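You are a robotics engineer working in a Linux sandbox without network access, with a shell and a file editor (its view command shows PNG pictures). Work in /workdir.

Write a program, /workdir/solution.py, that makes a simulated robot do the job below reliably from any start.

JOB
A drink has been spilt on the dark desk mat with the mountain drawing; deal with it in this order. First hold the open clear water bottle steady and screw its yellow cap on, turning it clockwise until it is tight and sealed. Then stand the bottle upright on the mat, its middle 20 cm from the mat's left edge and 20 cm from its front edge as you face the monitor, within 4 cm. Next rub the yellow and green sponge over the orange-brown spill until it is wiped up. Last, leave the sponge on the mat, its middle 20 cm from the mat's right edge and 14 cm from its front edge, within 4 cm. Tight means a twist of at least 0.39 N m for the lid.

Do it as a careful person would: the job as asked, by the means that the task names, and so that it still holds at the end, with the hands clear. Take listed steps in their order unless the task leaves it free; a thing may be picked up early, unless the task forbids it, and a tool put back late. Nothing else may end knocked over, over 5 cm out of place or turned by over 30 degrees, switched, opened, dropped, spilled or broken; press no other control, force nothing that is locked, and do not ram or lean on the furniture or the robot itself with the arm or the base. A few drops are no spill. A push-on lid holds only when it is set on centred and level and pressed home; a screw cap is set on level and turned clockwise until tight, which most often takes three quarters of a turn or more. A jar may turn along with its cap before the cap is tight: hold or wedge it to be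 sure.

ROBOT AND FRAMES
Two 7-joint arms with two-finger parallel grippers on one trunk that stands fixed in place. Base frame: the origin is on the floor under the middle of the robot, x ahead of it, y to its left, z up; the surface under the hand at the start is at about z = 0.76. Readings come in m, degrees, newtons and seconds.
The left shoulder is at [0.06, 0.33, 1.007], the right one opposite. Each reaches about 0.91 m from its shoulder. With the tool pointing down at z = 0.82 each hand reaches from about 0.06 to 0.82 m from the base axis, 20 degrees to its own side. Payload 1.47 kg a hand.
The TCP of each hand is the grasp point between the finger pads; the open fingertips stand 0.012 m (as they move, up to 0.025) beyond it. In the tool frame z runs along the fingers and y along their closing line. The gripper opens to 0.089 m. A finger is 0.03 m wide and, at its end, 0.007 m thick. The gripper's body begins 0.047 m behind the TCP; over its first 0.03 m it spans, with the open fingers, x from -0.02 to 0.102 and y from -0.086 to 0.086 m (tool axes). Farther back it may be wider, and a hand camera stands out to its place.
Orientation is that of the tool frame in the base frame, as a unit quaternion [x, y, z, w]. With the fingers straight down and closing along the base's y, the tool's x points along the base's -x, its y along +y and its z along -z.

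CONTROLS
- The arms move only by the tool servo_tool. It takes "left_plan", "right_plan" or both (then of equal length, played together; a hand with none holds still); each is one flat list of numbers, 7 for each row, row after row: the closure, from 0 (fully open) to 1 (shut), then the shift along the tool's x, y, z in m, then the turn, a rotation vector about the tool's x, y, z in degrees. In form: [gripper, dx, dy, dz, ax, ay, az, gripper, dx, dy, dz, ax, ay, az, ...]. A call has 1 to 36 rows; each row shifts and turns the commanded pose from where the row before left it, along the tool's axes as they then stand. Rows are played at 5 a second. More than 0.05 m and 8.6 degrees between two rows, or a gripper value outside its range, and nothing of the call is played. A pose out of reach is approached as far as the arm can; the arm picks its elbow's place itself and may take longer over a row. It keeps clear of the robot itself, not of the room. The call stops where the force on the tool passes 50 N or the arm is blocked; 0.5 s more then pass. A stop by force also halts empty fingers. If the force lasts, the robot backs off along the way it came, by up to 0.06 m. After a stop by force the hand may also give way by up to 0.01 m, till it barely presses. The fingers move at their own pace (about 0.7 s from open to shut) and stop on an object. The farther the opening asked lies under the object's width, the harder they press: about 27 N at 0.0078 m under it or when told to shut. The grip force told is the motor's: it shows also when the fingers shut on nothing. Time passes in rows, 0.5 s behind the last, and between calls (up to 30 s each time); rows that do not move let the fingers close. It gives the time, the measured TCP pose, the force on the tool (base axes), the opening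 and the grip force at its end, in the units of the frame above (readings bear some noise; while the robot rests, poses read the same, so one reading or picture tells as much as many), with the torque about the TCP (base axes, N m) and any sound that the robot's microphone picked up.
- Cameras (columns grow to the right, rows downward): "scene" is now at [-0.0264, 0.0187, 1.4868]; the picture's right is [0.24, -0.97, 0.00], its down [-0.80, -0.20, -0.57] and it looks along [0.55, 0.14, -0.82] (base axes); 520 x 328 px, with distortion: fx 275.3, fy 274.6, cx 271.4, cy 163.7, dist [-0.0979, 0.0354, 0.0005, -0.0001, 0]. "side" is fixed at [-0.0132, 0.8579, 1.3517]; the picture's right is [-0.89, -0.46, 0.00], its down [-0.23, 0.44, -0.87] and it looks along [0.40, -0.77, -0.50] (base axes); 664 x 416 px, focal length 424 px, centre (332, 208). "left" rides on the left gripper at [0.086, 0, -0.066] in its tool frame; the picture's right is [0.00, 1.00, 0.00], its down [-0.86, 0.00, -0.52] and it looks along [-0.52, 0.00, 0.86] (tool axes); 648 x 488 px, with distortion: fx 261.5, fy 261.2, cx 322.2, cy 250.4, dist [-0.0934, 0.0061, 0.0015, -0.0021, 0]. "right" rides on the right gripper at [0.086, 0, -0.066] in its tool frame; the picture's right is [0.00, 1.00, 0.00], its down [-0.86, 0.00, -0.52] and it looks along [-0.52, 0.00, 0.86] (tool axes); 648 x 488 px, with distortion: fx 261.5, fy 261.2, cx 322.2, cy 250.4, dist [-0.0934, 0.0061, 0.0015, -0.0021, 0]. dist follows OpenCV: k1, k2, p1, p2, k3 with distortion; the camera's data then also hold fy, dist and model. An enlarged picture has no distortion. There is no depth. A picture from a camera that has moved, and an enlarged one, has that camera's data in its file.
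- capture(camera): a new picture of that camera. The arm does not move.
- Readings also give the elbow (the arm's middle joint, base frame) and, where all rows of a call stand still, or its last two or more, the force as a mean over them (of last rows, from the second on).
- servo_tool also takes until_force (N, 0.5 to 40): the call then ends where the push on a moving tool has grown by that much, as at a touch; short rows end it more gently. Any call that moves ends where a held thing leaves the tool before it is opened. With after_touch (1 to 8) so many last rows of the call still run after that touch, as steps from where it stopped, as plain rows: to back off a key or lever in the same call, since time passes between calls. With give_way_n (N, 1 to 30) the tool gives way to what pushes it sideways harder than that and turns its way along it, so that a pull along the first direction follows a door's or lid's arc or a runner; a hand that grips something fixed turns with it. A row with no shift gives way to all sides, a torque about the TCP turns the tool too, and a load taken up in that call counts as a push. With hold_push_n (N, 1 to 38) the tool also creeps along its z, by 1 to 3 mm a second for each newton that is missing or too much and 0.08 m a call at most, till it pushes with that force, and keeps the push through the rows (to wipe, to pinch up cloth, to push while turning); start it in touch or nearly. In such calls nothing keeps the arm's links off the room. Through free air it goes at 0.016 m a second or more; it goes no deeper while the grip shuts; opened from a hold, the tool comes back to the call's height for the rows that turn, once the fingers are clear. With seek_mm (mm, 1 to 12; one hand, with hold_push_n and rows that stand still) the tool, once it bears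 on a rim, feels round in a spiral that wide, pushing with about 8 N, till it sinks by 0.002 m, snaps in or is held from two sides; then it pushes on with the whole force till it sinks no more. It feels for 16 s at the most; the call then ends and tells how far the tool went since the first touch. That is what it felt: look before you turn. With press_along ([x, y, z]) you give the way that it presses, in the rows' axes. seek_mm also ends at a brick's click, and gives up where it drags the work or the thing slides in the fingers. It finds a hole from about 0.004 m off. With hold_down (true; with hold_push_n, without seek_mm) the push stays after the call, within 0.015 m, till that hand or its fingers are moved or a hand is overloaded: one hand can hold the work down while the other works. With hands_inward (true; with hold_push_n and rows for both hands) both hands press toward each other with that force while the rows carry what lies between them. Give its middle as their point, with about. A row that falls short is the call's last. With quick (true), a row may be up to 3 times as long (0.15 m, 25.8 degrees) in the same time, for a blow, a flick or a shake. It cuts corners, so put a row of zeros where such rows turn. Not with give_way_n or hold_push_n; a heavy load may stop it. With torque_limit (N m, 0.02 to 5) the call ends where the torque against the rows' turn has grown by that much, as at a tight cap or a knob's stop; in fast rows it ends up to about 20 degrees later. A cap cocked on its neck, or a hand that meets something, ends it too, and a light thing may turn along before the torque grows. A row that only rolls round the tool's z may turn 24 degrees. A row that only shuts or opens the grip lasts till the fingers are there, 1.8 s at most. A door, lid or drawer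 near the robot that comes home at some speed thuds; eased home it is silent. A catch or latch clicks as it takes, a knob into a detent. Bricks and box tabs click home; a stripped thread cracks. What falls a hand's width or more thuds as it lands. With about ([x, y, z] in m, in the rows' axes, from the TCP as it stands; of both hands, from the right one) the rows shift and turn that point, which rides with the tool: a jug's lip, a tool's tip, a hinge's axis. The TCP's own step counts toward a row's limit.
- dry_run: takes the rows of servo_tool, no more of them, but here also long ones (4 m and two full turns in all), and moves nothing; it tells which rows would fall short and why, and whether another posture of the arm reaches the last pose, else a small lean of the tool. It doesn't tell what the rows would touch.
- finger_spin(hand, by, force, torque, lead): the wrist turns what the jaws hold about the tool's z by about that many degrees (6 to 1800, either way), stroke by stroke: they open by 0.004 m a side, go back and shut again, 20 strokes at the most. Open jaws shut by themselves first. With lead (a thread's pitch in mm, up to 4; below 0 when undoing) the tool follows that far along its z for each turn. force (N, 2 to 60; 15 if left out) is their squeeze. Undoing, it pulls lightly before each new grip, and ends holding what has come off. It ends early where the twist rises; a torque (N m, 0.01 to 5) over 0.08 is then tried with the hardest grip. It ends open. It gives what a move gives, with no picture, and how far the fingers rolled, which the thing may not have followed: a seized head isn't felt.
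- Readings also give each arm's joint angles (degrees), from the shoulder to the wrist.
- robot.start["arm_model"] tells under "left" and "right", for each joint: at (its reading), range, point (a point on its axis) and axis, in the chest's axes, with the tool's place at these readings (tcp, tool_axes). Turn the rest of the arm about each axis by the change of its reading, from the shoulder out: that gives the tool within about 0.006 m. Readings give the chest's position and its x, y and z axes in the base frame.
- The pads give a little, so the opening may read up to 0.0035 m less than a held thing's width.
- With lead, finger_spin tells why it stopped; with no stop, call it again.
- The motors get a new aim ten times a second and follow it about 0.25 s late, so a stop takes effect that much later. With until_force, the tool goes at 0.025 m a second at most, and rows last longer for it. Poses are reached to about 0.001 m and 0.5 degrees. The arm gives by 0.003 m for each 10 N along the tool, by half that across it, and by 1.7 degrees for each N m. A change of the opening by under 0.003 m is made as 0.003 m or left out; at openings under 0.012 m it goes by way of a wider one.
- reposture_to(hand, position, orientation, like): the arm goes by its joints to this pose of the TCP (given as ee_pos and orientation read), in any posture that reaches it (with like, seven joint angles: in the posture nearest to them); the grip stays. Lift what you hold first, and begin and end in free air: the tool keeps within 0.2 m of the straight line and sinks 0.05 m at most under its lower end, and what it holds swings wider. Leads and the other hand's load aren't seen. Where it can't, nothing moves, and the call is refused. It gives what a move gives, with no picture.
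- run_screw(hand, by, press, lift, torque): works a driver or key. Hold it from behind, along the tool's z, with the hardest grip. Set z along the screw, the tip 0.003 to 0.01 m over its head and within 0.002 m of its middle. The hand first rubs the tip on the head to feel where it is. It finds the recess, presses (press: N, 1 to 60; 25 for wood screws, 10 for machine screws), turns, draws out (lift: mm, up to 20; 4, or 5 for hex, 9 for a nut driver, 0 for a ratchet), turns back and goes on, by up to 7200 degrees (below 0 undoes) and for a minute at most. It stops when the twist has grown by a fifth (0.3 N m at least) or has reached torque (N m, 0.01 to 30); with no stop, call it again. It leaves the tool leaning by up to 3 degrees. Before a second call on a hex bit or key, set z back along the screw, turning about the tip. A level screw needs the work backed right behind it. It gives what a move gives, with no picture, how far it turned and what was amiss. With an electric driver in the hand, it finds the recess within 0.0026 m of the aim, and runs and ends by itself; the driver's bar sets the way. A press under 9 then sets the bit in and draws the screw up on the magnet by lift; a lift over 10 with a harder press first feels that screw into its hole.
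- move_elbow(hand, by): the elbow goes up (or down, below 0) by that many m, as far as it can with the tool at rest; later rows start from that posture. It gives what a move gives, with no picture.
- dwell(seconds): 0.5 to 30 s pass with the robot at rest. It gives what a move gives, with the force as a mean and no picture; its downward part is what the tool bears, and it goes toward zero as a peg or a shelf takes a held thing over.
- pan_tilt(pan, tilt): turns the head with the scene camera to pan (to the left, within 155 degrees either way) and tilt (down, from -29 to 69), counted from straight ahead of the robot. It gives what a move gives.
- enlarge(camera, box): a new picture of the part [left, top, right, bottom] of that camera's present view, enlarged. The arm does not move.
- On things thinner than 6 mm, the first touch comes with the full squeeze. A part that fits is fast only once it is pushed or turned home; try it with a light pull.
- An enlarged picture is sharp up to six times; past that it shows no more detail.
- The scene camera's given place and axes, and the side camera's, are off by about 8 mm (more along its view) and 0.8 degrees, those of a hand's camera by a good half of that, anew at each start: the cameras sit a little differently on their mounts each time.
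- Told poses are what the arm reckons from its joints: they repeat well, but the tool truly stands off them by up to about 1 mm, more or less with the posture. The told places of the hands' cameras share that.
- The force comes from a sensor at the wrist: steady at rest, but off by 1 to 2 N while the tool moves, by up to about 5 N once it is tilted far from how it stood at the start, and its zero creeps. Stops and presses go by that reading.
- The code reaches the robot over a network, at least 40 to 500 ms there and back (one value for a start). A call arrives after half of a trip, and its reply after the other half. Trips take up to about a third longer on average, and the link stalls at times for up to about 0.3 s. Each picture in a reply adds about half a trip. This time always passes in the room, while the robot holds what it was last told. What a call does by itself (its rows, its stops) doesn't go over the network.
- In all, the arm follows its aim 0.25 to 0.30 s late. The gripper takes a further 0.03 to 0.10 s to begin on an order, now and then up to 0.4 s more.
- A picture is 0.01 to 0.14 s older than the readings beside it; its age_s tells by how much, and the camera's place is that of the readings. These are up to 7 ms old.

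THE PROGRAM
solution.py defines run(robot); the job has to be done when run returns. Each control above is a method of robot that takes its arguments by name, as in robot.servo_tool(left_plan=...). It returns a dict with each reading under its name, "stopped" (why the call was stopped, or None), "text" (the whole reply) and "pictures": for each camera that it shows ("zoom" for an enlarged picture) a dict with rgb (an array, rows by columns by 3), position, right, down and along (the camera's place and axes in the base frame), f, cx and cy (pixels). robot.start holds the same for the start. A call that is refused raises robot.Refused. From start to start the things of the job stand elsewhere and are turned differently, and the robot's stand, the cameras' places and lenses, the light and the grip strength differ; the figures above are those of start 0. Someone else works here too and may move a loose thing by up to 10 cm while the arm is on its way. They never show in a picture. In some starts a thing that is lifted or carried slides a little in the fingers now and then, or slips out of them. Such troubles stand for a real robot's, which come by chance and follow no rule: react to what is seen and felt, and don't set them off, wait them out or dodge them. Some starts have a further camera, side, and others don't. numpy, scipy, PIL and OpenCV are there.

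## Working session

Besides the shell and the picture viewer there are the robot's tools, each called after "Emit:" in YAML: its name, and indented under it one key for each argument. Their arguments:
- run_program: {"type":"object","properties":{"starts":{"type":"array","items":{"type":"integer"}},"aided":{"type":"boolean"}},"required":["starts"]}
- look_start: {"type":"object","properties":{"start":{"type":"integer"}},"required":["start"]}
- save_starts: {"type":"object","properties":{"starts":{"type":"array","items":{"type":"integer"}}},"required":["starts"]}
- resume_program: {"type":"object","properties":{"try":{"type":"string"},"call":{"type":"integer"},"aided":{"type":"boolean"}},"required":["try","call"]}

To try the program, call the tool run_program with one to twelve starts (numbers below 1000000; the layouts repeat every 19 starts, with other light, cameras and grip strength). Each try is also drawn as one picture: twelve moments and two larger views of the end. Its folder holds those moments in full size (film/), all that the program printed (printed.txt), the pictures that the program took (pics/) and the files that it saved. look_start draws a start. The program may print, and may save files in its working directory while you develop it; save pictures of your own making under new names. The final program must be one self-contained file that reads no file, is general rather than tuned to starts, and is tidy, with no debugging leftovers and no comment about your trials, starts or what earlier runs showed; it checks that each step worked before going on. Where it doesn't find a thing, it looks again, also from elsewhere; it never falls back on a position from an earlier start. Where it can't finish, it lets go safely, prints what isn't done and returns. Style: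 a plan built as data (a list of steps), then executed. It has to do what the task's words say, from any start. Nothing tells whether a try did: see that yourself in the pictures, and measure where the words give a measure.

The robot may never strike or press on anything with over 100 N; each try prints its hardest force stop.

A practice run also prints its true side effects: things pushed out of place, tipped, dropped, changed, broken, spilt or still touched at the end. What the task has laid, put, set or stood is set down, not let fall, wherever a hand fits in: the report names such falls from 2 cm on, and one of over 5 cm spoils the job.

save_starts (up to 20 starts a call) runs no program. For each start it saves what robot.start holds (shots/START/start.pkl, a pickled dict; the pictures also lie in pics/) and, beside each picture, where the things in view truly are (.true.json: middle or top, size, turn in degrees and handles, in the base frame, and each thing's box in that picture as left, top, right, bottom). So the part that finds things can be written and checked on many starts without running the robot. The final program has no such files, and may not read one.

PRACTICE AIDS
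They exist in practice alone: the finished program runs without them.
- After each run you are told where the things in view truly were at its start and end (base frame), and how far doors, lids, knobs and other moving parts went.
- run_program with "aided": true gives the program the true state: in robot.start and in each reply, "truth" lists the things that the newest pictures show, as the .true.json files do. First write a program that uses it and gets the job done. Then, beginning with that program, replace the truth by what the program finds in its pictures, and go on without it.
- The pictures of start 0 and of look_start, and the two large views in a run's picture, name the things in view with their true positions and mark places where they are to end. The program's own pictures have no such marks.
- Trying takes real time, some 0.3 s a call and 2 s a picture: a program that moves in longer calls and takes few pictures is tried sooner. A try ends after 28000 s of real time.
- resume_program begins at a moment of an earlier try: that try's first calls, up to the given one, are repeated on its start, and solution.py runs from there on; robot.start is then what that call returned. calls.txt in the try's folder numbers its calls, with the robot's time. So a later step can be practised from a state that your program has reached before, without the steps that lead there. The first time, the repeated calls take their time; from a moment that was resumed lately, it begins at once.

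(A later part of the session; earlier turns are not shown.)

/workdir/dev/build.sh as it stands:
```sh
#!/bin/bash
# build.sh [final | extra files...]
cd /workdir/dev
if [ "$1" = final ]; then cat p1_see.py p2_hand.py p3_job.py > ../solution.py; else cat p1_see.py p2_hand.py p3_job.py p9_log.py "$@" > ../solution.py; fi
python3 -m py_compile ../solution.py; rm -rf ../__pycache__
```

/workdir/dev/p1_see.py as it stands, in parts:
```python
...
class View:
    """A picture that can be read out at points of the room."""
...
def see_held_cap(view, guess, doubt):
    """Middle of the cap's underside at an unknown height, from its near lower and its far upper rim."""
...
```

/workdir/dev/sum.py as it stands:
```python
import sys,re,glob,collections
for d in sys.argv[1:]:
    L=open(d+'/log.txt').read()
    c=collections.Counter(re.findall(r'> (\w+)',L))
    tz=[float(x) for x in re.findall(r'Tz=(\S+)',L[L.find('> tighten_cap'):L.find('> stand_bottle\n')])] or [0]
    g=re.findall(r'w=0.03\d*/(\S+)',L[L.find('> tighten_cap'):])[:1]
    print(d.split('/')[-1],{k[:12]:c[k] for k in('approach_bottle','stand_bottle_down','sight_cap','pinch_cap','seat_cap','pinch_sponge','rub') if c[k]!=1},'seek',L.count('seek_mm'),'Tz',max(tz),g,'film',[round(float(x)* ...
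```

```bash
cd /workdir; ls runs/019_start201; python3 - <<'E'
import numpy as np, glob
from PIL import Image, ImageDraw
E={200:((.42,.01),(.457,.245),(.399,-.249)),201:((.47,.01),(.514,.246),(.451,-.248)),202:((.47,.01),(.513,.238),(.454,-.261)),203:((.42,.01),(.463,.246),(.41,-.249)),204:((.37,-.04),(.416,.195),(.34,-.307)),205:((.37,.06),(.412,.293),(.346,-.203)),206:((.37,.01),(.413,.246),(.34,-.25)),207:((.37,.01),(.408,.244),(.348,-.254)),208:((.42,.01),(.461,.253),(.405,-.247)),209:((.37,.06),(.415,.29),(.365,-.211)),210:((.37,-.04),(.418,.193),(.356,-.298)),211:((.47,.06),(.512,.293),(.445,-.201))}
o=Image.new('RGB',(4*300,3*190))
for i,(s,(m,b,p)) in enumerate(E.items()):
    c=np.array(m)+(.0405,-.015)
    print(s,'bottle %.0f mm sponge %.0f mm'%(1e3*np.linalg.norm(b-c-(.001,.249)),1e3*np.linalg.norm(p-c-(-.059,-.249))),'zooms',len(glob.glob(f'runs/019_start{s}/pics/*zoom.png')))
    im=Image.open(sorted(glob.glob(f'runs/019_start{s}/pics/*zoom.png'))[-1]).convert('RGB').resize((300,190)); ImageDraw.Draw(im).text((4,4),str(s),fill='yellow'); o.paste(im,(i%4*300,i//4*190))
o.save('/tmp/v/a.png')
E
for s in 200 201 211; do echo $s; python3 - <<E
import glob,json
out=[]
for f in sorted(glob.glob('/workdir/runs/019_start$s/pics/*.json')):
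    if 'true' in f: continue
    j=json.load(open(f)); n=f.split('/')[-1][:-5]
    if n.endswith(('left','right')) and not n.startswith('000'):
        t=n.split('_')[1][0]+'%.2f,%.2f,%.2f'%tuple(j['position'])
        if not out or out[-1].split(':')[1]!=t: out.append(n[:3]+':'+t)
print(' '.join(out).replace('0.','.'))
E
done
```

```text
calls.txt
film
film.png
pics
printed.txt
solution.py
200 bottle 5 mm sponge 6 mm zooms 1
201 bottle 3 mm sponge 6 mm zooms 1
202 bottle 6 mm sponge 7 mm zooms 1
203 bottle 3 mm sponge 10 mm zooms 1
204 bottle 5 mm sponge 12 mm zooms 1
205 bottle 1 mm sponge 6 mm zooms 1
206 bottle 3 mm sponge 12 mm zooms 1
207 bottle 4 mm sponge 4 mm zooms 1
208 bottle 9 mm sponge 8 mm zooms 1
209 bottle 5 mm sponge 15 mm zooms 1
210 bottle 7 mm sponge 8 mm zooms 1
211 bottle 1 mm sponge 7 mm zooms 1
200
010:r.28,-.19,1.23 011:l.28,.19,1.23 013:r.28,-.19,1.23 016:r.48,-.09,1.11 019:r.32,-.06,1.11 024:r.28,-.19,1.23 025:l.28,.19,1.23 035:l.59,.04,1.09 038:l.47,.09,1.09 059:l.48,.09,1.20 069:l.46,.05,1.09 076:l.59,.00,1.09 079:l.51,.16,1.09 081:l.36,.23,1.09 084:l.36,.23,.89 091:l.36,.23,.86 095:l.51,.16,1.09 111:l.47,.03,1.09 116:l.39,.20,1.20 129:l.39,.20,1.09 143:r.31,-.12,1.17 146:r.39,-.10,1.17 151:r.54,-.02,.99 153:r.55,-.02,.92 156:r.56,-.02,.90 158:r.56,-.02,.86 166:r.50,-.02,1.08 171:r.52,-.02,.99 173:r.52,-.02,.92 175:r.52,-.02,.90 177:r.52,-.02,.86 203:r.44,-.18,1.08 207:l.28,.19,1.23 208:r.28,-.19,1.23
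201
008:r.28,-.19,1.23 009:l.28,.19,1.23 011:r.28,-.19,1.23 014:r.53,-.08,1.11 017:r.38,-.06,1.11 022:r.28,-.19,1.23 023:l.28,.19,1.23 033:l.62,-.01,1.09 036:l.50,.06,1.09 057:l.50,.05,1.20 067:l.50,.01,1.09 074:l.62,-.04,1.09 077:l.54,.12,1.09 079:l.41,.22,1.09 082:l.41,.22,.89 089:l.41,.23,.86 098:l.28,.19,1.23 101:l.62,-.04,1.09 104:l.54,.11,1.09 106:l.41,.22,1.09 108:l.41,.22,.89 115:l.41,.23,.86 119:l.54,.12,1.09 134:l.51,-.01,1.09 138:l.45,.20,1.20 152:l.45,.20,1.09 166:r.38,-.09,1.17 171:r.36,-.14,.99 173:r.36,-.15,.92 176:r.36,-.15,.90 178:r.36,-.15,.86 204:r.48,-.17,1.08 208:l.28,.19,1.23 209:r.28,-.19,1.23
211
007:r.28,-.19,1.23 008:l.28,.19,1.23 010:r.28,-.19,1.23 013:r.54,-.04,1.11 016:r.37,-.01,1.11 021:r.28,-.19,1.23 022:l.28,.19,1.23 032:l.42,.03,1.09 034:l.32,.10,1.09 040:l.32,.09,1.09 043:l.32,.10,1.09 045:l.32,.09,1.09 054:l.32,.10,1.20 061:l.32,.10,1.09 069:l.32,.10,1.20 079:l.37,.07,1.09 087:l.37,.08,1.20 097:l.43,.04,1.09 103:l.55,-.01,1.09 106:l.48,.14,1.09 108:l.39,.27,1.09 110:l.39,.27,.89 117:l.40,.27,.86 121:l.48,.14,1.09 137:l.44,.02,1.09 141:l.44,.24,1.20 155:l.44,.24,1.09 169:r.34,-.10,1.17 174:r.54,-.01,.99 177:r.54,-.01,.92 179:r.54,-.01,.90 181:r.54,-.01,.86 207:r.40,-.13,1.08 211:l.28,.19,1.23 212:r.28,-.19,1.23
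```

View /tmp/v/a.png

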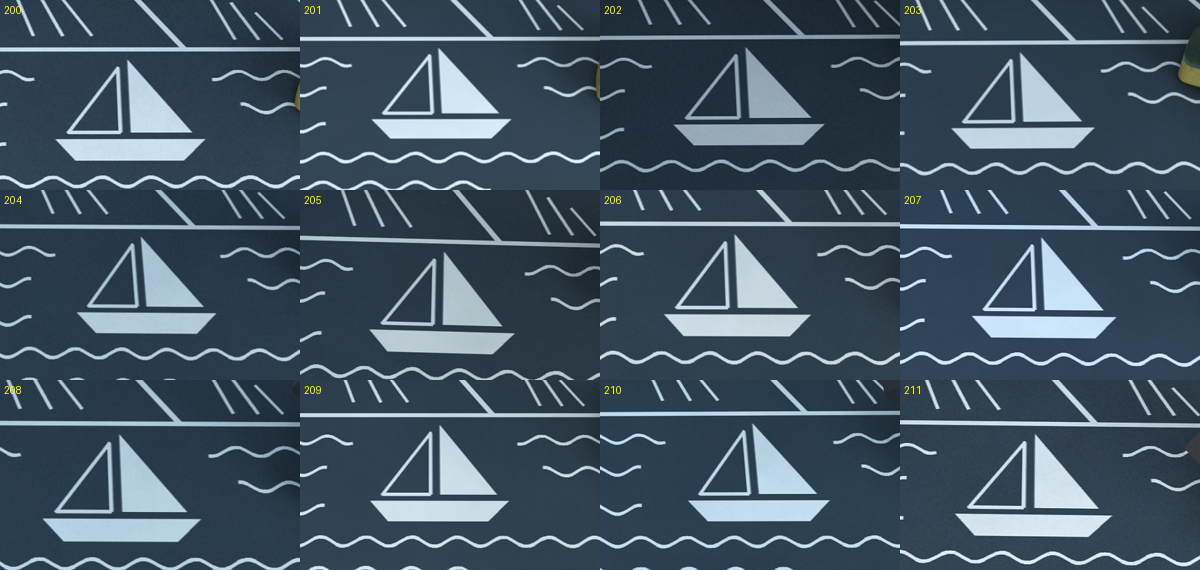

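```bash
cd /workdir; python3 - <<'E'
from PIL import Image
o=Image.new('RGB',(900,300))
for i,n in enumerate(('082','089','115')):
    o.paste(Image.open(f'/workdir/runs/019_start201/pics/{n}_left.png').convert('RGB').crop((222,200,422,400)).resize((300,300)),(300*i,0))
o.save('/tmp/v/a.png')
E
dev/build.sh
```

```text
(no output)
```

View /tmp/v/a.png

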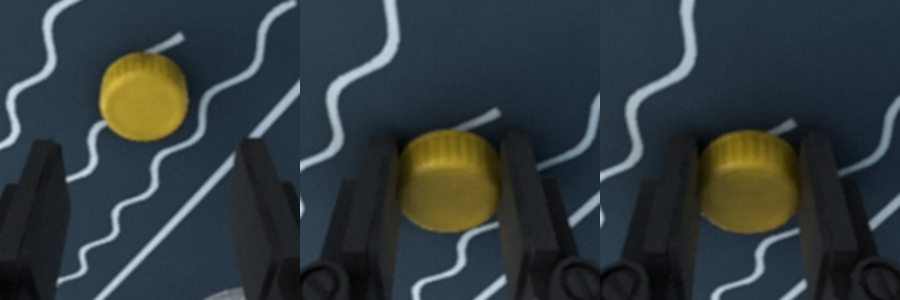

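Emit:
run_program:
  starts: [201,211]
  aided: true

```text
start 201: the program ran to its end; ended at 326 s after 155 calls; force stops 0; side effects: none; picture: runs/020_start201/film.png
truly, at the start (base frame, m): water bottle middle [0.582, 0.083, 0.87], turned 102.0 degrees; desk mat top [0.47, 0.01, 0.763], turned -90.0 degrees; sponge middle [0.353, -0.23, 0.779]; headphone level knob middle [0.684, -0.216, 0.942], turned to 0.0 degrees (shut 0.0, open 270.0); lid middle [0.45, 0.15, 0.77], turned -90.0 degrees; desk mat middle [0.51, -0.005, 0.762], turned -90.0 degrees; computer power button middle [0.689, -0.335, 0.979], slid to -0.0 (shut 0.0, open 0.002); amplifier volume knob middle [0.691, 0.282, 0.902], turned to 0.0 degrees (shut 0.0, open 270.0); headphone amplifier middle [0.77, -0.187, 0.94], turned -90.0 degrees; amplifier gain switch middle [0.693, 0.328, 0.899], turned to -0.0 degrees (shut 0.0, open 34.0)
truly, at the end (base frame, m): water bottle middle [0.514, 0.246, 0.87], turned 117.0 degrees; desk mat top [0.47, 0.01, 0.763], turned -90.0 degrees; sponge middle [0.451, -0.248, 0.779]; lid middle [0.514, 0.246, 0.973], turned 24.0 degrees; headphone level knob middle [0.684, -0.216, 0.942], turned to 0.0 degrees (shut 0.0, open 270.0); headphone gain switch middle [0.685, -0.187, 0.94], turned to -0.0 degrees (shut 0.0, open 34.0); headphone amplifier power switch middle [0.685, -0.167, 0.94], turned to -0.0 degrees (shut 0.0, open 34.0); input button middle [0.691, -0.216, 0.898], slid to -0.0 (shut 0.0, open 0.002); amplifier volume knob middle [0.691, 0.282, 0.902], turned to 0.0 degrees (shut 0.0, open 270.0); amplifier gain switch middle [0.693, 0.328, 0.899], turned to -0.0 degrees (shut 0.0, open 34.0); amplifier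 power switch middle [0.693, 0.35, 0.899], turned to -0.0 degrees (shut 0.0, open 34.0)
truly, parts that move: headphone level knob turns from 0 (shut) to 270 (open) degrees: 0 at the start, 0 to 0 on the way, 0 at the end; computer power button slides from 0 (shut) to 2 (open) mm: -0 at the start, -0 to -0 on the way, -0 at the end; amplifier volume knob turns from 0 (shut) to 270 (open) degrees: 0 at the start, 0 to 0 on the way, 0 at the end; amplifier gain switch turns from 0 (shut) to 34 (open) degrees: -0 at the start, -0 to -0 on the way, -0 at the end; amplifier power switch turns from 0 (shut) to 34 (open) degrees: -0 at the start, -0 to -0 on the way, -0 at the end; headphone gain switch turns from 0 (shut) to 34 (open) degrees: -0 at the start, -0 to -0 on the way, -0 at the end; input button slides from 0 (shut) to 2 (open) mm: -0 at the start, -0 to -0 on the way, -0 at the end; watch puck turns from 0 (shut) to 88 (open) degrees: 0 at the start, 0 to 0 on the way, 0 at the end
Done: find the mat and the things on it.
Done: hold the bottle steady.
Done: set the cap on the bottle.
Done: screw the cap tight.
Done: stand the bottle at its place.
Done: wipe up the spill.
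Done: leave the sponge at its place.
Done: check that all has stayed in place.

start 211: the program ran to its end; ended at 277 s after 155 calls; force stops 0; side effects: none; picture: runs/020_start211/film.png
truly, at the start (base frame, m): water bottle middle [0.405, 0.116, 0.87], turned -141.0 degrees; desk mat top [0.47, 0.06, 0.763], turned -90.0 degrees; sponge middle [0.598, -0.075, 0.779]; lid middle [0.45, 0.2, 0.77], turned -90.0 degrees; headphone level knob middle [0.684, -0.166, 0.942], turned to 0.0 degrees (shut 0.0, open 270.0); computer power button middle [0.689, -0.285, 0.979], slid to -0.0 (shut 0.0, open 0.002)
truly, at the end (base frame, m): water bottle middle [0.512, 0.294, 0.87], turned -143.0 degrees; desk mat top [0.47, 0.06, 0.763], turned -90.0 degrees; sponge middle [0.445, -0.201, 0.779]; lid middle [0.512, 0.294, 0.973], turned 10.0 degrees; headphone level knob middle [0.684, -0.166, 0.942], turned to 0.0 degrees (shut 0.0, open 270.0); input button middle [0.691, -0.166, 0.898], slid to -0.0 (shut 0.0, open 0.002); amplifier volume knob middle [0.691, 0.332, 0.902], turned to 0.0 degrees (shut 0.0, open 270.0); monitor screen middle [0.789, 0.13, 1.184], turned to -0.0 degrees (shut 0.0, open 14.0)
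truly, parts that move: headphone level knob turns from 0 (shut) to 270 (open) degrees: 0 at the start, 0 to 0 on the way, 0 at the end; computer power button slides from 0 (shut) to 2 (open) mm: -0 at the start, -0 to -0 on the way, -0 at the end; amplifier volume knob turns from 0 (shut) to 270 (open) degrees: 0 at the start, 0 to 0 on the way, 0 at the end; monitor screen turns from 0 (shut) to 14 (open) degrees: -0 at the start, -0 to -0 on the way, -0 at the end; amplifier gain switch turns from 0 (shut) to 34 (open) degrees: -0 at the start, -0 to -0 on the way, -0 at the end; input button slides from 0 (shut) to 2 (open) mm: -0 at the start, -0 to -0 on the way, -0 at the end; watch puck turns from 0 (shut) to 88 (open) degrees: 0 at the start, 0 to 0 on the way, 0 at the end; monitor turntable turns from 0 (shut) to 6 (open) degrees: 0 at the start, 0 to 0 on the way, 0 at the end
Done: find the mat and the things on it.
Done: hold the bottle steady.
Done: set the cap on the bottle.
Done: screw the cap tight.
Done: stand the bottle at its place.
Done: wipe up the spill.
Done: leave the sponge at its place.
Done: check that all has stayed in place.
```

```bash
cd /workdir; cp dev/final_v1.py solution.py; python3 dev/sum.py runs/020_* | cut -c1-200; echo 201; sed -n 66,82p runs/019_start201/calls.txt | tr '\n' ';'; echo; echo 211; sed -n 36,72p runs/019_start211/calls.txt | sed 's/ s servo_tool/ S/; s/ s capture/ C/' | tr '\n' ';'; echo; L=runs/020_start211/log.txt; n=$(grep -n "> close_on_bottle" $L | head -1 | cut -d: -f1); sed -n "$((n-8)),$((n+28))p" $L | grep "# *[0-9]* servo.* R t" | sed -E 's/ +/ /g; s/ q=\[[^]]*\]//' | cut -c1-170; grep -A12 "> carry_cap" runs/020_start201/log.txt | grep "#\|see_held" | sed -E 's/ +/ /g; s/ q=\[[^]]*\]//' | cut -c1-130; cd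 dev; python3 - <<'E'
import json,numpy as np
from PIL import Image
from p1_see import *
for n in ('089','115'):
    f=f'/workdir/runs/019_start201/pics/{n}_left'; j=json.load(open(f+'.json')); j['rgb']=np.array(Image.open(f+'.png').convert('RGB')); v=View(j)
    print(n,[None if (r:=see_held_cap(v,np.array([0.45+dx,0.15+dy,0.764]),d)) is None else r.round(4).tolist() for d in (0.014,0.02) for dx,dy in((0,0),(.003,-.003),(-.003,.003))])
E
```

```text
020_start201 {'stand_bottle': 2} seek 0 Tz 0.58 ['26.4'] film [0] None [('see_sponge', 2)] T 0 set()
020_start211 {'stand_bottle': 2} seek 0 Tz 0.54 ['26.5'] film [0] None [('see_sponge', 2)] T 0 set()
201
66 121.8 s servo_tool;67 124.6 s servo_tool;68 125.9 s servo_tool;69 128.8 s servo_tool;70 130.5 s servo_tool;71 130.9 s capture;72 132.5 s servo_tool;73 135.4 s servo_tool;74 137.5 s servo_tool;75 139.4 s servo_tool;76 141.5 s servo_tool;77 148.1 s reposture_to;78 148.5 s capture;79 152.3 s servo_tool;80 154.4 s servo_tool;81 154.7 s capture;82 160.9 s servo_tool;
211
36 55.3 S;37 55.3 C;38 57.4 S;39 57.5 C;40 60.1 S;41 61.4 S;42 63.2 S;43 64.2 S;44 64.3 C;45 64.4 C;46 66.5 S;47 67.5 S;48 70.4 S;49 71.4 S;50 73.0 S;51 73.1 C;52 74.4 S;53 77.2 S;54 78.7 S;55 80.3 S;56 81.3 S;57 81.4 C;58 81.5 C;59 83.0 S;60 85.2 S;61 87.0 S;62 88.3 S;63 91.1 S;64 92.4 S;65 94.0 S;66 94.1 C;67 95.3 S;68 98.3 S;69 99.8 S;70 101.5 S;71 102.6 S;72 102.6 C;
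 #38 servo {'until_force': 2.5} R t=57.8 p=[0.4049,0.1124,0.874] F=[1.5,-2.3,-1.2] Tz=0.25 Txy=[0.31,0.02] w=0.0888/0.1
 #40 servo R t=60.4 p=[0.4044,0.1124,0.8741] F=[-0.3,-2.0,-0.5] Tz=0.24 Txy=[0.34,0.08] w=0.0616/10.7
 #41 servo R t=61.8 p=[0.4045,0.1122,0.8742] F=[-0.5,-2.5,-1.0] Tz=0.24 Txy=[0.33,0.12] w=0.0605/27.6
 #71 captu {'camera': 'left'}
 = see_held_cap [0.4508 0.149 0.7628]
 #72 servo L t=134.2 p=[0.4495,0.1511,1.0218] F=[0.1,-0.5,-0.4] Tz=0.01 Txy=[0.08,0.02] w=0.0312/25.8 <lid ([0.45,0.15,1.003],0,-9
 #73 servo L t=136.7 p=[0.5806,0.0374,1.0215] F=[0.1,-0.3,-0.1] Tz=0.0 Txy=[0.06,0.02] w=0.0312/26.5 <lid ([0.581,0.036,1.002],0,-
 #74 captu {'camera': 'left'} <lid ([0.581,0.036,1.003],0,-94.0)>
 = see_held_cap [0.5826 0.0341 0.9938]
089 [[0.4517, 0.1456, 0.7631], [0.4517, 0.1456, 0.7631], [0.4517, 0.1456, 0.7631], [0.4517, 0.1456, 0.7631], [0.4517, 0.1456, 0.7631], [0.4517, 0.1456, 0.7631]]
115 [[0.4505, 0.1493, 0.7632], [0.4505, 0.1493, 0.7632], [0.4505, 0.1493, 0.7632], [0.4505, 0.1493, 0.7632], [0.4505, 0.1493, 0.7632], [0.4505, 0.1493, 0.7632]]
```

```bash
cd /workdir; cat > solution.py <<'E'
def run(robot):
    s = robot.start
    print(s.get("stopped"), {k: s[k] for k in s if k.endswith(("ee_pos", "ft_force", "grip_width", "gripper_force"))})
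    for c in ("left", "right"):
        print([(t["name"], t["centre"], t.get("tilt")) for t in robot.capture(camera=c)["truth"] if t["name"] in ("lid", "water bottle")])
E
```

```text
(no output)
```

Emit:
resume_program:
  try: "019_start201"
  call: 72
  aided: true

```text
start 201: the program ran to its end; ended at 134 s after 2 calls; force stops 0; side effects: water bottle is still touched; sponge was laid on the spill, not wiped over it; picture: runs/021_start201/film.png
truly, at the start (base frame, m): water bottle middle [0.582, 0.083, 0.87], turned 102.0 degrees; desk mat top [0.47, 0.01, 0.763], turned -90.0 degrees; sponge middle [0.353, -0.23, 0.779]; headphone level knob middle [0.684, -0.216, 0.942], turned to 0.0 degrees (shut 0.0, open 270.0); lid middle [0.45, 0.15, 0.77], turned -90.0 degrees; desk mat middle [0.51, -0.005, 0.762], turned -90.0 degrees; computer power button middle [0.689, -0.335, 0.979], slid to -0.0 (shut 0.0, open 0.002); amplifier volume knob middle [0.691, 0.282, 0.902], turned to 0.0 degrees (shut 0.0, open 270.0); headphone amplifier middle [0.77, -0.187, 0.94], turned -90.0 degrees; amplifier gain switch middle [0.693, 0.328, 0.899], turned to -0.0 degrees (shut 0.0, open 34.0)
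truly, at the end (base frame, m): water bottle middle [0.581, 0.039, 0.87], turned 101.0 degrees; desk mat top [0.47, 0.01, 0.763], turned -90.0 degrees; sponge middle [0.353, -0.23, 0.779]; lid middle [0.448, 0.153, 0.77], turned -88.0 degrees; desk mat middle [0.51, -0.005, 0.762], turned -90.0 degrees; remote control middle [0.728, -0.054, 0.826], turned -90.0 degrees; organiser tray middle [0.746, -0.046, 0.825], turned -90.0 degrees; usb plug middle [0.731, -0.008, 0.763], turned -76.0 degrees; remote control middle [0.728, 0.194, 0.826], turned -90.0 degrees; monitor middle [0.808, 0.058, 0.879], turned -91.0 degrees; game controller middle [0.795, 0.058, 0.918], turned -84.0 degrees; organiser tray middle [0.747, 0.194, 0.825], turned -90.0 degrees; portable drive middle [0.782, 0.178, 0.895], turned -90.0 degrees; amplifier volume knob middle [0.691, 0.282, 0.902], turned to 0.0 degrees (shut 0.0, open 270.0); headphone level knob middle [0.684, -0.216, 0.942], turned to 0.0 degrees (shut 0.0, open 270.0); screen standby button middle [0.727, 0.281, 0.837], slid to -0.0 (shut 0.0, open 0.002)
truly, parts that move: headphone level knob turns from 0 (shut) to 270 (open) degrees: 0 at the start, 0 to 0 on the way, 0 at the end; computer power button slides from 0 (shut) to 2 (open) mm: -0 at the start, -0 to -0 on the way, -0 at the end; amplifier volume knob turns from 0 (shut) to 270 (open) degrees: 0 at the start, 0 to 0 on the way, 0 at the end; amplifier gain switch turns from 0 (shut) to 34 (open) degrees: -0 at the start, -0 to -0 on the way, -0 at the end; amplifier power switch turns from 0 (shut) to 34 (open) degrees: -0 at the start, -0 to -0 on the way, -0 at the end; watch puck turns from 0 (shut) to 88 (open) degrees: 0 at the start, 0 to 0 on the way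, 0 at the end; monitor screen turns from 0 (shut) to 14 (open) degrees: -0 at the start, -0 to -0 on the way, -0 at the end; monitor turntable turns from 0 (shut) to 6 (open) degrees: 0 at the start, 0 to 0 on the way, 0 at the end
stopped in row 4 (left hand): the held thing left the tool; the commanded pose is now the measured one {'left_ee_pos': [0.4492, 0.1513, 0.8781], 'left_ft_force': [0.2, -0.1, -0.2], 'left_grip_width': 0.0, 'left_gripper_force': 22.9, 'right_ee_pos': [0.5804, 0.035, 0.8749], 'right_ft_force': [0.6, 0.1, 0.6], 'right_grip_width': 0.0597, 'right_gripper_force': 26.9}
[('water bottle', [0.581, 0.039, 0.87], 0), ('lid', [0.448, 0.153, 0.77], 0)]
[('water bottle', [0.581, 0.039, 0.87], 0), ('lid', [0.448, 0.153, 0.77], 0)]
```

Emit:
resume_program:
  try: "019_start211"
  call: 46
  aided: true

```text
start 211: the program ran to its end; ended at 67 s after 2 calls; force stops 0; side effects: water bottle is still touched; sponge was laid on the spill, not wiped over it; picture: runs/022_start211/film.png
truly, at the start (base frame, m): water bottle middle [0.405, 0.116, 0.87], turned -141.0 degrees; desk mat top [0.47, 0.06, 0.763], turned -90.0 degrees; sponge middle [0.598, -0.075, 0.779]; lid middle [0.45, 0.2, 0.77], turned -90.0 degrees; headphone level knob middle [0.684, -0.166, 0.942], turned to 0.0 degrees (shut 0.0, open 270.0); computer power button middle [0.689, -0.285, 0.979], slid to -0.0 (shut 0.0, open 0.002)
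truly, at the end (base frame, m): water bottle middle [0.406, 0.116, 0.87], turned -144.0 degrees; desk mat top [0.47, 0.06, 0.763], turned -90.0 degrees; sponge middle [0.598, -0.075, 0.779]; lid middle [0.45, 0.2, 0.77], turned -90.0 degrees; desk mat middle [0.511, 0.045, 0.762], turned -90.0 degrees; remote control middle [0.728, -0.004, 0.826], turned -90.0 degrees; remote control middle [0.728, 0.244, 0.826], turned -90.0 degrees; usb plug middle [0.731, 0.042, 0.763], turned -76.0 degrees; amplifier volume knob middle [0.691, 0.332, 0.902], turned to 0.0 degrees (shut 0.0, open 270.0); organiser tray middle [0.747, 0.004, 0.825], turned -90.0 degrees; organiser tray middle [0.747, 0.244, 0.825], turned -90.0 degrees; monitor screen middle [0.789, 0.13, 1.184], turned to -0.0 degrees (shut 0.0, open 14.0); portable drive middle [0.782, 0.228, 0.895], turned -90.0 degrees; headphone level knob middle [0.684, -0.166, 0.942], turned to 0.0 degrees (shut 0.0, open 270.0); input button middle [0.691, -0.166, 0.898], slid to -0.0 (shut 0.0, open 0.002); game controller middle [0.795, 0.108, 0.918], turned -84.0 degrees
truly, parts that move: headphone level knob turns from 0 (shut) to 270 (open) degrees: 0 at the start, 0 to 0 on the way, 0 at the end; computer power button slides from 0 (shut) to 2 (open) mm: -0 at the start, -0 to -0 on the way, -0 at the end; amplifier volume knob turns from 0 (shut) to 270 (open) degrees: 0 at the start, 0 to 0 on the way, 0 at the end; monitor screen turns from 0 (shut) to 14 (open) degrees: -0 at the start, -0 to -0 on the way, -0 at the end; watch puck turns from 0 (shut) to 88 (open) degrees: 0 at the start, 0 to 0 on the way, 0 at the end; monitor turntable turns from 0 (shut) to 6 (open) degrees: 0 at the start, 0 to 0 on the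 way, 0 at the end; input button slides from 0 (shut) to 2 (open) mm: -0 at the start, -0 to -0 on the way, -0 at the end
None {'left_ee_pos': [0.4056, 0.1155, 1.1334], 'left_ft_force': [-0.3, 0.1, -0.1], 'left_grip_width': 0.0501, 'left_gripper_force': 0.1, 'right_ee_pos': [0.4057, 0.1139, 0.8846], 'right_ft_force': [1.3, -2.8, 1.6], 'right_grip_width': 0.0595, 'right_gripper_force': 27.5}
[('water bottle', [0.406, 0.116, 0.87], 0), ('lid', [0.45, 0.2, 0.77], 0)]
[('water bottle', [0.406, 0.116, 0.87], 0), ('lid', [0.45, 0.2, 0.77], 0)]
```

Emit:
resume_program:
  try: "019_start211"
  call: 61
  aided: true

```text
start 211: the program ran to its end; ended at 88 s after 2 calls; force stops 0; side effects: water bottle is still touched; sponge was laid on the spill, not wiped over it; picture: runs/023_start211/film.png
truly, at the start (base frame, m): water bottle middle [0.405, 0.116, 0.87], turned -141.0 degrees; desk mat top [0.47, 0.06, 0.763], turned -90.0 degrees; sponge middle [0.598, -0.075, 0.779]; lid middle [0.45, 0.2, 0.77], turned -90.0 degrees; headphone level knob middle [0.684, -0.166, 0.942], turned to 0.0 degrees (shut 0.0, open 270.0); computer power button middle [0.689, -0.285, 0.979], slid to -0.0 (shut 0.0, open 0.002)
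truly, at the end (base frame, m): water bottle middle [0.462, 0.09, 0.878], turned -150.0 degrees; desk mat top [0.47, 0.06, 0.763], turned -90.0 degrees; sponge middle [0.598, -0.075, 0.779]; desk mat middle [0.511, 0.045, 0.762], turned -90.0 degrees; lid middle [0.45, 0.2, 0.77], turned -90.0 degrees; remote control middle [0.728, -0.004, 0.826], turned -90.0 degrees; usb plug middle [0.731, 0.042, 0.763], turned -76.0 degrees; organiser tray middle [0.747, 0.004, 0.825], turned -90.0 degrees; remote control middle [0.728, 0.244, 0.826], turned -90.0 degrees; organiser tray middle [0.747, 0.244, 0.825], turned -90.0 degrees; amplifier volume knob middle [0.691, 0.332, 0.902], turned to 0.0 degrees (shut 0.0, open 270.0); headphone level knob middle [0.684, -0.166, 0.942], turned to 0.0 degrees (shut 0.0, open 270.0); input button middle [0.691, -0.166, 0.898], slid to -0.0 (shut 0.0, open 0.002); monitor middle [0.808, 0.108, 0.879], turned -91.0 degrees; game controller middle [0.795, 0.108, 0.918], turned -84.0 degrees; portable drive middle [0.782, 0.228, 0.895], turned -90.0 degrees
truly, parts that move: headphone level knob turns from 0 (shut) to 270 (open) degrees: 0 at the start, 0 to 0 on the way, 0 at the end; computer power button slides from 0 (shut) to 2 (open) mm: -0 at the start, -0 to -0 on the way, -0 at the end; amplifier volume knob turns from 0 (shut) to 270 (open) degrees: 0 at the start, 0 to 0 on the way, 0 at the end; monitor screen turns from 0 (shut) to 14 (open) degrees: -0 at the start, -0 to -0 on the way, -0 at the end; input button slides from 0 (shut) to 2 (open) mm: -0 at the start, -0 to -0 on the way, -0 at the end
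None {'left_ee_pos': [0.406, 0.1161, 1.1323], 'left_ft_force': [-0.2, -0.1, -0.1], 'left_grip_width': 0.0501, 'left_gripper_force': 0.1, 'right_ee_pos': [0.4615, 0.0862, 0.883], 'right_ft_force': [1.5, -2.0, -5.2], 'right_grip_width': 0.0595, 'right_gripper_force': 26.8}
[('water bottle', [0.462, 0.09, 0.878], 0), ('lid', [0.45, 0.2, 0.77], 0)]
[('water bottle', [0.462, 0.09, 0.878], 0), ('lid', [0.45, 0.2, 0.77], 0)]
```

```bash
cd /workdir; cp dev/final_v1.py solution.py; cmp solution.py runs/019_start200/solution.py && echo restored
```

```text
restored
```

```bash
cd /workdir && cmp solution.py dev/final_v1.py && echo same && wc -l solution.py && ls runs | tail -20 && grep -n "open(\|pickle\|np.load\|truth\|imwrite\|\.save(" solution.py
```

```text
same
1213 solution.py
018_start121
018_start122
018_start123
019_start200
019_start201
019_start202
019_start203
019_start204
019_start205
019_start206
019_start207
019_start208
019_start209
019_start210
019_start211
020_start201
020_start211
021_start201
022_start211
023_start211
```

```bash
cd /workdir && sed -n 1,420p solution.py
```

```text
"""Cap the water bottle, stand it aside, wipe up the spill and put the sponge away.

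The right hand holds and carries the bottle from the side and later works the sponge.
The left hand watches from above, fetches the cap and screws it on.
Lengths are in m, angles in degrees, places in the base frame.
"""
from collections import namedtuple

import cv2
import numpy as np
from scipy.ndimage import binary_fill_holes, gaussian_filter1d
from scipy.spatial.transform import Rotation

# Sizes of the things; heights count from the top of the mat.
MAT_Z = 0.763
MAT_HALF = np.array([0.199, 0.449])
SHELF_FRONT = 0.175          # the shelf and its knobs begin this far behind the mat's middle
BOTTLE_RADIUS = 0.032
BOTTLE_WEIGHT = 4.2
RING_HEIGHT = 0.199          # lower rim of the yellow ring under the thread
RING_RADIUS = 0.0163
CAP_RADIUS = 0.016
CAP_HEIGHT = 0.013
SEAT_HEIGHT = 0.2065         # lower rim of the cap when it rests on the thread
SPONGE_SIZE = np.array([0.09, 0.06])
SPONGE_HEIGHT = 0.032


class Trouble(Exception):
    """A step did not work out."""


# ---------------------------------------------------------------- geometry

def unit(angle):
    """Level unit vector(s) for the angle(s)."""
    angle = np.radians(angle)
    return np.stack([np.cos(angle), np.sin(angle)], axis=-1)


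def bearing(vector):
    return np.degrees(np.arctan2(vector[1], vector[0]))


def length(vector):
    return np.linalg.norm(vector, axis=-1)


def wrap(angle):
    return (angle + 180) % 360 - 180


def turned(angle):
    """Matrix that turns level vectors by the angle."""
    return np.stack([unit(angle), unit(angle + 90)], axis=-1)


def level(vector):
    """The level part of the vector(s), with three components."""
    vector = np.asarray(vector, float)
    return np.concatenate([vector[..., :2], np.zeros(vector.shape[:-1] + (1,))], axis=-1)


def above(place, height):
    """The point(s) at a height over place(s) on the mat."""
    return level(place) + [0, 0, MAT_Z + height]


def grid(middle, half, cell):
    """Places in a rectangle around middle, as an array of rows (x) by columns (y) by 2."""
    xs, ys = (np.arange(-h, h + cell / 2, cell) for h in np.broadcast_to(half, 2))
    return np.stack(np.meshgrid(xs, ys, indexing="ij"), axis=-1) + middle


def distance_to_path(place, start, end):
    way = end - start
    share = np.clip((place - start) @ way / max(way @ way, 1e-9), 0, 1)
    return length(place - start - share * way)


class Mat(namedtuple("Mat", "middle yaw")):
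    """The mat's frame: from its middle, x toward the monitor and y to the left."""

    def place(self, local):
        return self.middle + np.asarray(local) @ turned(self.yaw).T

    def local(self, place):
        return (np.asarray(place) - self.middle) @ turned(self.yaw)

    def holds(self, place, margin=0.0):
        return np.all(np.abs(self.local(place)) < MAT_HALF - margin, axis=-1)


# An outline seen from above; yaw is the bearing of its long side.
Box = namedtuple("Box", "middle yaw long short")


# ---------------------------------------------------------------- seeing

class View:
    """A picture that can be read out at points of the room."""

    def __init__(self, picture):
        self.camera = picture
        self.position = np.asarray(picture["position"], float)
        self.axes = np.array([picture["right"], picture["down"], picture["along"]], float)
        self.rgb = cv2.GaussianBlur(np.float32(picture["rgb"]), (0, 0), 0.6)

    def pixels(self, points):
        """Column and row of each point; far outside the picture for points out of sight."""
        x, y, depth = np.moveaxis((points - self.position) @ self.axes.T, -1, 0)
        ahead = depth > 0.38 * np.hypot(x, y)
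        x, y = (np.where(ahead, v / np.maximum(depth, 1e-6), 0) for v in (x, y))
        k1, k2, p1, p2, k3 = self.camera.get("dist", np.zeros(5))
        r2 = x * x + y * y
        gain = 1 + r2 * (k1 + r2 * (k2 + r2 * k3))
        column = self.camera["f"] * (x * gain + 2 * p1 * x * y + p2 * (r2 + 2 * x * x))
        row = self.camera.get("fy", self.camera["f"]) * (y * gain + p1 * (r2 + 2 * y * y) + 2 * p2 * x * y)
        return (np.float32(np.where(ahead, column + self.camera["cx"], -1e3)),
                np.float32(np.where(ahead, row + self.camera["cy"], -1e3)))

    def colours(self, points):
        """Red, green and blue at a 2-D array of points; black where the picture ends."""
        return np.moveaxis(cv2.remap(self.rgb, *self.pixels(points), cv2.INTER_LINEAR), -1, 0)


def yellowness(colours):
    """About 0.5 on the cap, below 0.1 on wood and on the spill."""
    red, green, blue = colours
    excess = np.minimum(red, green) - blue - 0.8 * np.abs(red - green)
    return np.maximum(excess, 0) / (np.maximum(red, green) + 20)


def greenness(colours):
    """About 0.3 on the dry sponge, 0.15 on the wet one and 0.02 on the mat."""
    red, green, blue = colours
    return (green - np.maximum(red, (red + blue) / 2)) / (green + 20)


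def patches(mask, least):
    """Masks of the connected parts of mask with at least so many cells, largest first."""
    _, labels, stats, _ = cv2.connectedComponentsWithStats(np.uint8(mask))
    sizes = stats[1:, cv2.CC_STAT_AREA]
    return [labels == index + 1 for index in np.argsort(-sizes) if sizes[index] >= least]


def outline_box(places):
    """The smallest box around the places."""
    middle, (first, second), angle = cv2.minAreaRect(np.float32(places * 1000))
    if first < second:
        first, second, angle = second, first, angle + 90
    return Box(np.array(middle) / 1000, angle, first / 1000, second / 1000)


def shifted(image, offset):
    """At each cell, the value that image has offset cells farther on."""
    return np.roll(image, tuple(-np.round(offset).astype(int)), axis=(0, 1))


def see_mat(views):
    """Fit the mat's outline to where blue-grey cloth meets warm wood."""
    cell = 0.004
    places = grid([0.5, 0.0], [0.5, 0.8], cell)
    blueness = []
    for view in views:
        red, _, blue = view.colours(above(places, 0))
        blueness.append((blue - red) / (blue + red + 30))
    best_score, best = 0.3, None
    for yaw in np.arange(-25, 25.1, 0.5):
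        score, count = 0, 0
        for side in range(4):
            outward, along = unit(yaw + 90 * side), unit(yaw + 90 * side + 90)
            edge = np.mean([np.clip((shifted(b, -2 * outward) - shifted(b, 2 * outward)) / 0.3, 0, 1)
                            for b in blueness], axis=0)
            for step in np.arange(0.02 - MAT_HALF[1 - side % 2], MAT_HALF[1 - side % 2], 0.04):
                score = score + shifted(edge, (MAT_HALF[side % 2] * outward + step * along) / cell)
                count += 1
        score = cv2.GaussianBlur(score / count, (0, 0), 0.8)
        if score.max() > best_score:
            best_score, best = score.max(), Mat(places.reshape(-1, 2)[score.argmax()], yaw)
    return best


def see_ring(view, middle, half):
    """Place of the open bottle, from the yellow ring under its thread."""
    cell = 0.0012
    places = grid(middle, half, cell)
    yellow = yellowness(view.colours(above(places, RING_HEIGHT + 0.002)))
    band = cv2.dilate(yellow, np.ones((3, 3)))
    inside = cv2.blur(yellow, (5, 5))
    scores = []
    for radius in (0.77 * RING_RADIUS, 0.92 * RING_RADIUS):
        ridges = [shifted(band, ray) - np.maximum(shifted(yellow, 1.8 * ray), inside)
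                  for ray in unit(np.arange(0, 360, 22.5)) * radius / cell]
        scores.append(cv2.GaussianBlur(np.clip(ridges, -0.2, 0.2).mean(axis=0), (0, 0), 1))
    score = np.max(scores, axis=0)
    return places.reshape(-1, 2)[score.argmax()] if score.max() > 0.095 else None


def see_cap(view, middle, half, height=0.0):
    """Outline of the cap, a filled yellow patch whose lower rim is at the given height."""
    cell = 0.0015
    places = grid(middle, half, cell)
    colours = view.colours(above(places, height + CAP_HEIGHT / 2))
    shade = yellowness(colours) * (colours[0] > 0.9 * colours[1])
    yellow = binary_fill_holes(shade > 0.25) & (shade > 0.1)
    yellow = cv2.morphologyEx(np.uint8(yellow), cv2.MORPH_OPEN, np.ones((5, 5)))
    green = greenness(colours) > 0.12
    best_misfit, best = 0.5, None
    for patch in patches(yellow, 150):
        box = outline_box(places[patch])
        sight = view.position - above(box.middle, height)
        stretched = 2 * CAP_RADIUS + CAP_HEIGHT * length(sight[:2]) / sight[2]
        around = (cv2.dilate(np.uint8(patch), np.ones((9, 9))) > 0) & ~patch
        filled = patch.sum() * cell ** 2 / (box.long * box.short)
        misfit = abs(box.long / stretched - 1) + abs(box.short / (2 * CAP_RADIUS) - 1) / 2 + 2 * green[around].mean()
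        if filled > 0.72 and misfit < best_misfit:
            best_misfit, best = misfit, box
    return best


def see_hollow(view, place):
    """Whether the cap at place lies open side up: its inside is then much darker than its rim."""
    radii = np.arange(0.001, CAP_RADIUS, 0.0005)
    red, _, _ = view.colours(above(place + radii[:, None, None] * unit(np.arange(0, 360, 10)), CAP_HEIGHT))
    inside = radii < 0.8 * CAP_RADIUS
    return np.percentile(red[inside], 15) < 0.7 * np.median(red[~inside].max(axis=0))


def rim_errors(view, points, rays, span):
    """How far beyond each point, along its level ray, the yellow ends."""
    excess = np.arange(-span, span, 0.0001)
    red, green, blue = view.colours(points[:, None] + level(rays)[:, None] * excess[:, None])
    fall = -gaussian_filter1d(np.minimum(red, green) - blue, 4, axis=1, order=1, mode="nearest")
    return excess[fall.argmax(axis=1)]


def robust_fit(effects, errors):
    """The shift that explains most of the errors, and whether enough of them agree with it."""
    shift = np.zeros(effects.shape[1])
    for scale in (0.01, 0.002, 0.001, 0.0005, 0.0003, 0.0003):
        weights = 1 / np.hypot(1, (errors - effects @ shift) / scale)
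        shift = np.linalg.lstsq(effects * weights[:, None], errors * weights, rcond=None)[0]
    return shift, np.mean(np.abs(errors - effects @ shift) < 0.0008) > 0.55


def see_rim(view, guess, height, radius):
    """Exact place of a round yellow thing, from the half of its lower rim that faces the camera."""
    middle = np.array(guess, float)
    for span in (0.006, 0.003, 0.002):
        rays = unit(bearing(view.position[:2] - middle) + np.linspace(-75, 75, 41))
        shift, sure = robust_fit(rays, rim_errors(view, above(middle + radius * rays, height), rays, span))
        middle += shift
    return middle if sure else None


def see_held_cap(view, guess, doubt):
    """Middle of the cap's underside at an unknown height, from its near lower and its far upper rim."""
    middle = np.array(guess, float)
    for span in (doubt, doubt / 2, 0.003, 0.002, 0.002):
        near = unit(bearing(view.position - middle) + np.linspace(-55, 55, 31))
        rays = np.vstack([near, -near])
        points = middle + np.column_stack([CAP_RADIUS * rays, np.repeat([0, CAP_HEIGHT], len(near))])
        sights = view.position - points
        parallax = -np.sum(rays * sights[:, :2], axis=1) / sights[:, 2]
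        shift, sure = robust_fit(np.column_stack([rays, parallax]), rim_errors(view, points, rays, span))
        middle += shift
    return middle if sure and length(middle - guess) < 2.5 * doubt else None


def see_sponge(view, middle, half):
    """Outline of the sponge, from its upper face: the green one or, turned over, the yellow one."""
    cell = 0.0015
    places = grid(middle, half, cell)
    colours = view.colours(above(places, SPONGE_HEIGHT - 0.003))
    slack = 0.011 + 0.0009 / (view.position[2] - MAT_Z - SPONGE_HEIGHT)
    for face in (greenness(colours) > 0.08, yellowness(colours) > 0.22):
        face = cv2.morphologyEx(cv2.medianBlur(np.uint8(face), 5), cv2.MORPH_OPEN, np.ones((7, 7)))
        for patch in patches(face, 0.7 * SPONGE_SIZE.prod() / cell ** 2):
            box = outline_box(places[patch])
            if np.all(np.abs([box.long, box.short] - SPONGE_SIZE - 0.003) < slack):
                return box
    return None


def see_spill(view, mat):
    """The places on the mat that the orange-brown spill covers."""
    cell = 0.002
    places = mat.place(grid([0, 0], MAT_HALF - 0.03, cell))
    red, green, blue = view.colours(above(places, 0))
    brown = (red - green > 0.1 * red + 4) & (green > blue) & (red - green > 0.5 * (green - blue))
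    brown = cv2.morphologyEx(cv2.medianBlur(np.uint8(brown), 5), cv2.MORPH_CLOSE, np.ones((5, 5)))
    found = patches(brown, 0.0008 / cell ** 2)
    return places[found[0]] if found else None


def see_film(view, places):
    """Area of the cloth at the places (a 1 mm grid) that is redder than the clean cloth around it."""
    red, green, blue = (cv2.GaussianBlur(colour, (0, 0), 1.5) for colour in view.colours(above(places, 0)))
    cloth = (blue > green) & (green > 20)
    if cloth.mean() < 0.5:
        return np.inf
    clean = cloth
    for _ in range(4):
        tint = red - green - np.polyval(np.polyfit(green[clean], (red - green)[clean], 1), green)
        clean = cloth & (tint < np.percentile(tint[cloth], 70))
    return np.sum(tint > 3.5) * 1e-6


# ---------------------------------------------------------------- moving

ROW_TIME = 0.2
ROWS_PER_CALL = 36
ROW_TURN = 7.5
FULL_OPENING = 0.089


def tool_axes(yaw, pitch, lean=0.0):
    """At pitch 90 the fingers point down and the camera looks toward yaw.

    At a smaller pitch the fingers point toward yaw, with the camera under them.
    Lean tips the whole hand back toward the robot.
    """
    return Rotation.from_euler("YZY", [-lean, yaw, pitch + 90], degrees=True)


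class Link:
    """The robot with its newest readings."""

    def __init__(self, robot):
        self.robot = robot
        self.readings = dict(robot.start)

    def call(self, control, **arguments):
        try:
            reply = getattr(self.robot, control)(**arguments)
        except self.robot.Refused as refusal:
            raise Trouble(f"{control} was refused: {refusal}") from refusal
        self.readings.update(reply)
        return reply

    def look(self, camera):
        return View(self.call("capture", camera=camera)["pictures"][camera])

    def look_closely(self, camera, points):
        """An enlarged view of the points."""
        view = self.look(camera)
        corners = np.stack(view.pixels(points), axis=-1).reshape(-1, 2)
        box = np.clip([corners.min(axis=0) - 6, corners.max(axis=0) + 6], 0, view.rgb.shape[1::-1])
        return View(self.call("enlarge", camera=camera, box=[int(v) for v in box.ravel()])["pictures"]["zoom"])


def reading(name):
    return property(lambda hand: np.array(hand.link.readings[f"{hand.side}_{name}"]))


class Hand:
    """One arm with its gripper. Its yaw counts on past a full turn, as the wrist does."""

    position = reading("ee_pos")
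    orientation = reading("orientation")
    force = reading("ft_force")
    torque = reading("torque")
    width = reading("grip_width")
    squeeze = reading("gripper_force")
    joints = reading("joint angles")

    def __init__(self, link, side):
        self.link, self.side = link, side
        self.sign = 1 if side == "left" else -1
        self.shoulder = np.array([0.06, 0.33 * self.sign])
        self.opening = float(self.width)
        self.lean = 0.0
        self.note_axes(self.yaw_at(self.position, self.joints[6]))
        camera = link.robot.start["pictures"][side]["position"]
        self.mount = self.axes.inv().apply(camera - self.position)

    @property
    def axes(self):
        return Rotation.from_quat(self.orientation)

    @property
    def height(self):
        return self.position[2] - MAT_Z

    def outward(self, place):
        return bearing(place[:2] - self.shoulder)

    def within_reach(self, point):
        """The point, drawn toward the shoulder as far as the downward hand needs."""
        reach = np.interp(point[2] - MAT_Z, (0.16, 0.26, 0.4), (0.69, 0.65, 0.565))
        excess = max(length(point[:2] - self.shoulder) - reach, 0)
        return point - level(excess * unit(self.outward(point)))

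    def yaw_at(self, place, wrist):
        """The yaw of the downward hand over place when its last joint stands at wrist."""
        return self.outward(place) + self.sign * (wrist + 180)

    def wrist_at(self, place, yaw):
        return wrap(self.sign * (yaw - self.outward(place)) - 180)

    def note_axes(self, rough_yaw):
        upright = Rotation.from_euler("Y", self.lean, degrees=True) * self.axes
        _, y, z = upright.as_matrix().T
        self.yaw = rough_yaw + wrap(bearing(y) - 90 - rough_yaw)
        self.pitch = bearing([z[:2] @ unit(self.yaw), -z[2]])

    def look(self):
        """The hand's view, placed by the hand's own reading so that the two agree."""
        view = self.link.look(self.side)
        view.position = self.position + self.axes.apply(self.mount)
        return view

    def calibrate(self, sight, first_wrist, second_wrist):
        """Sight a thing from two sides, correct the camera's mount and give the thing's place.

        The camera's error turns with the hand, the thing does not.
        """
        for _ in range(4):
            first, first_turn = sight(first_wrist), turned(self.yaw)
```

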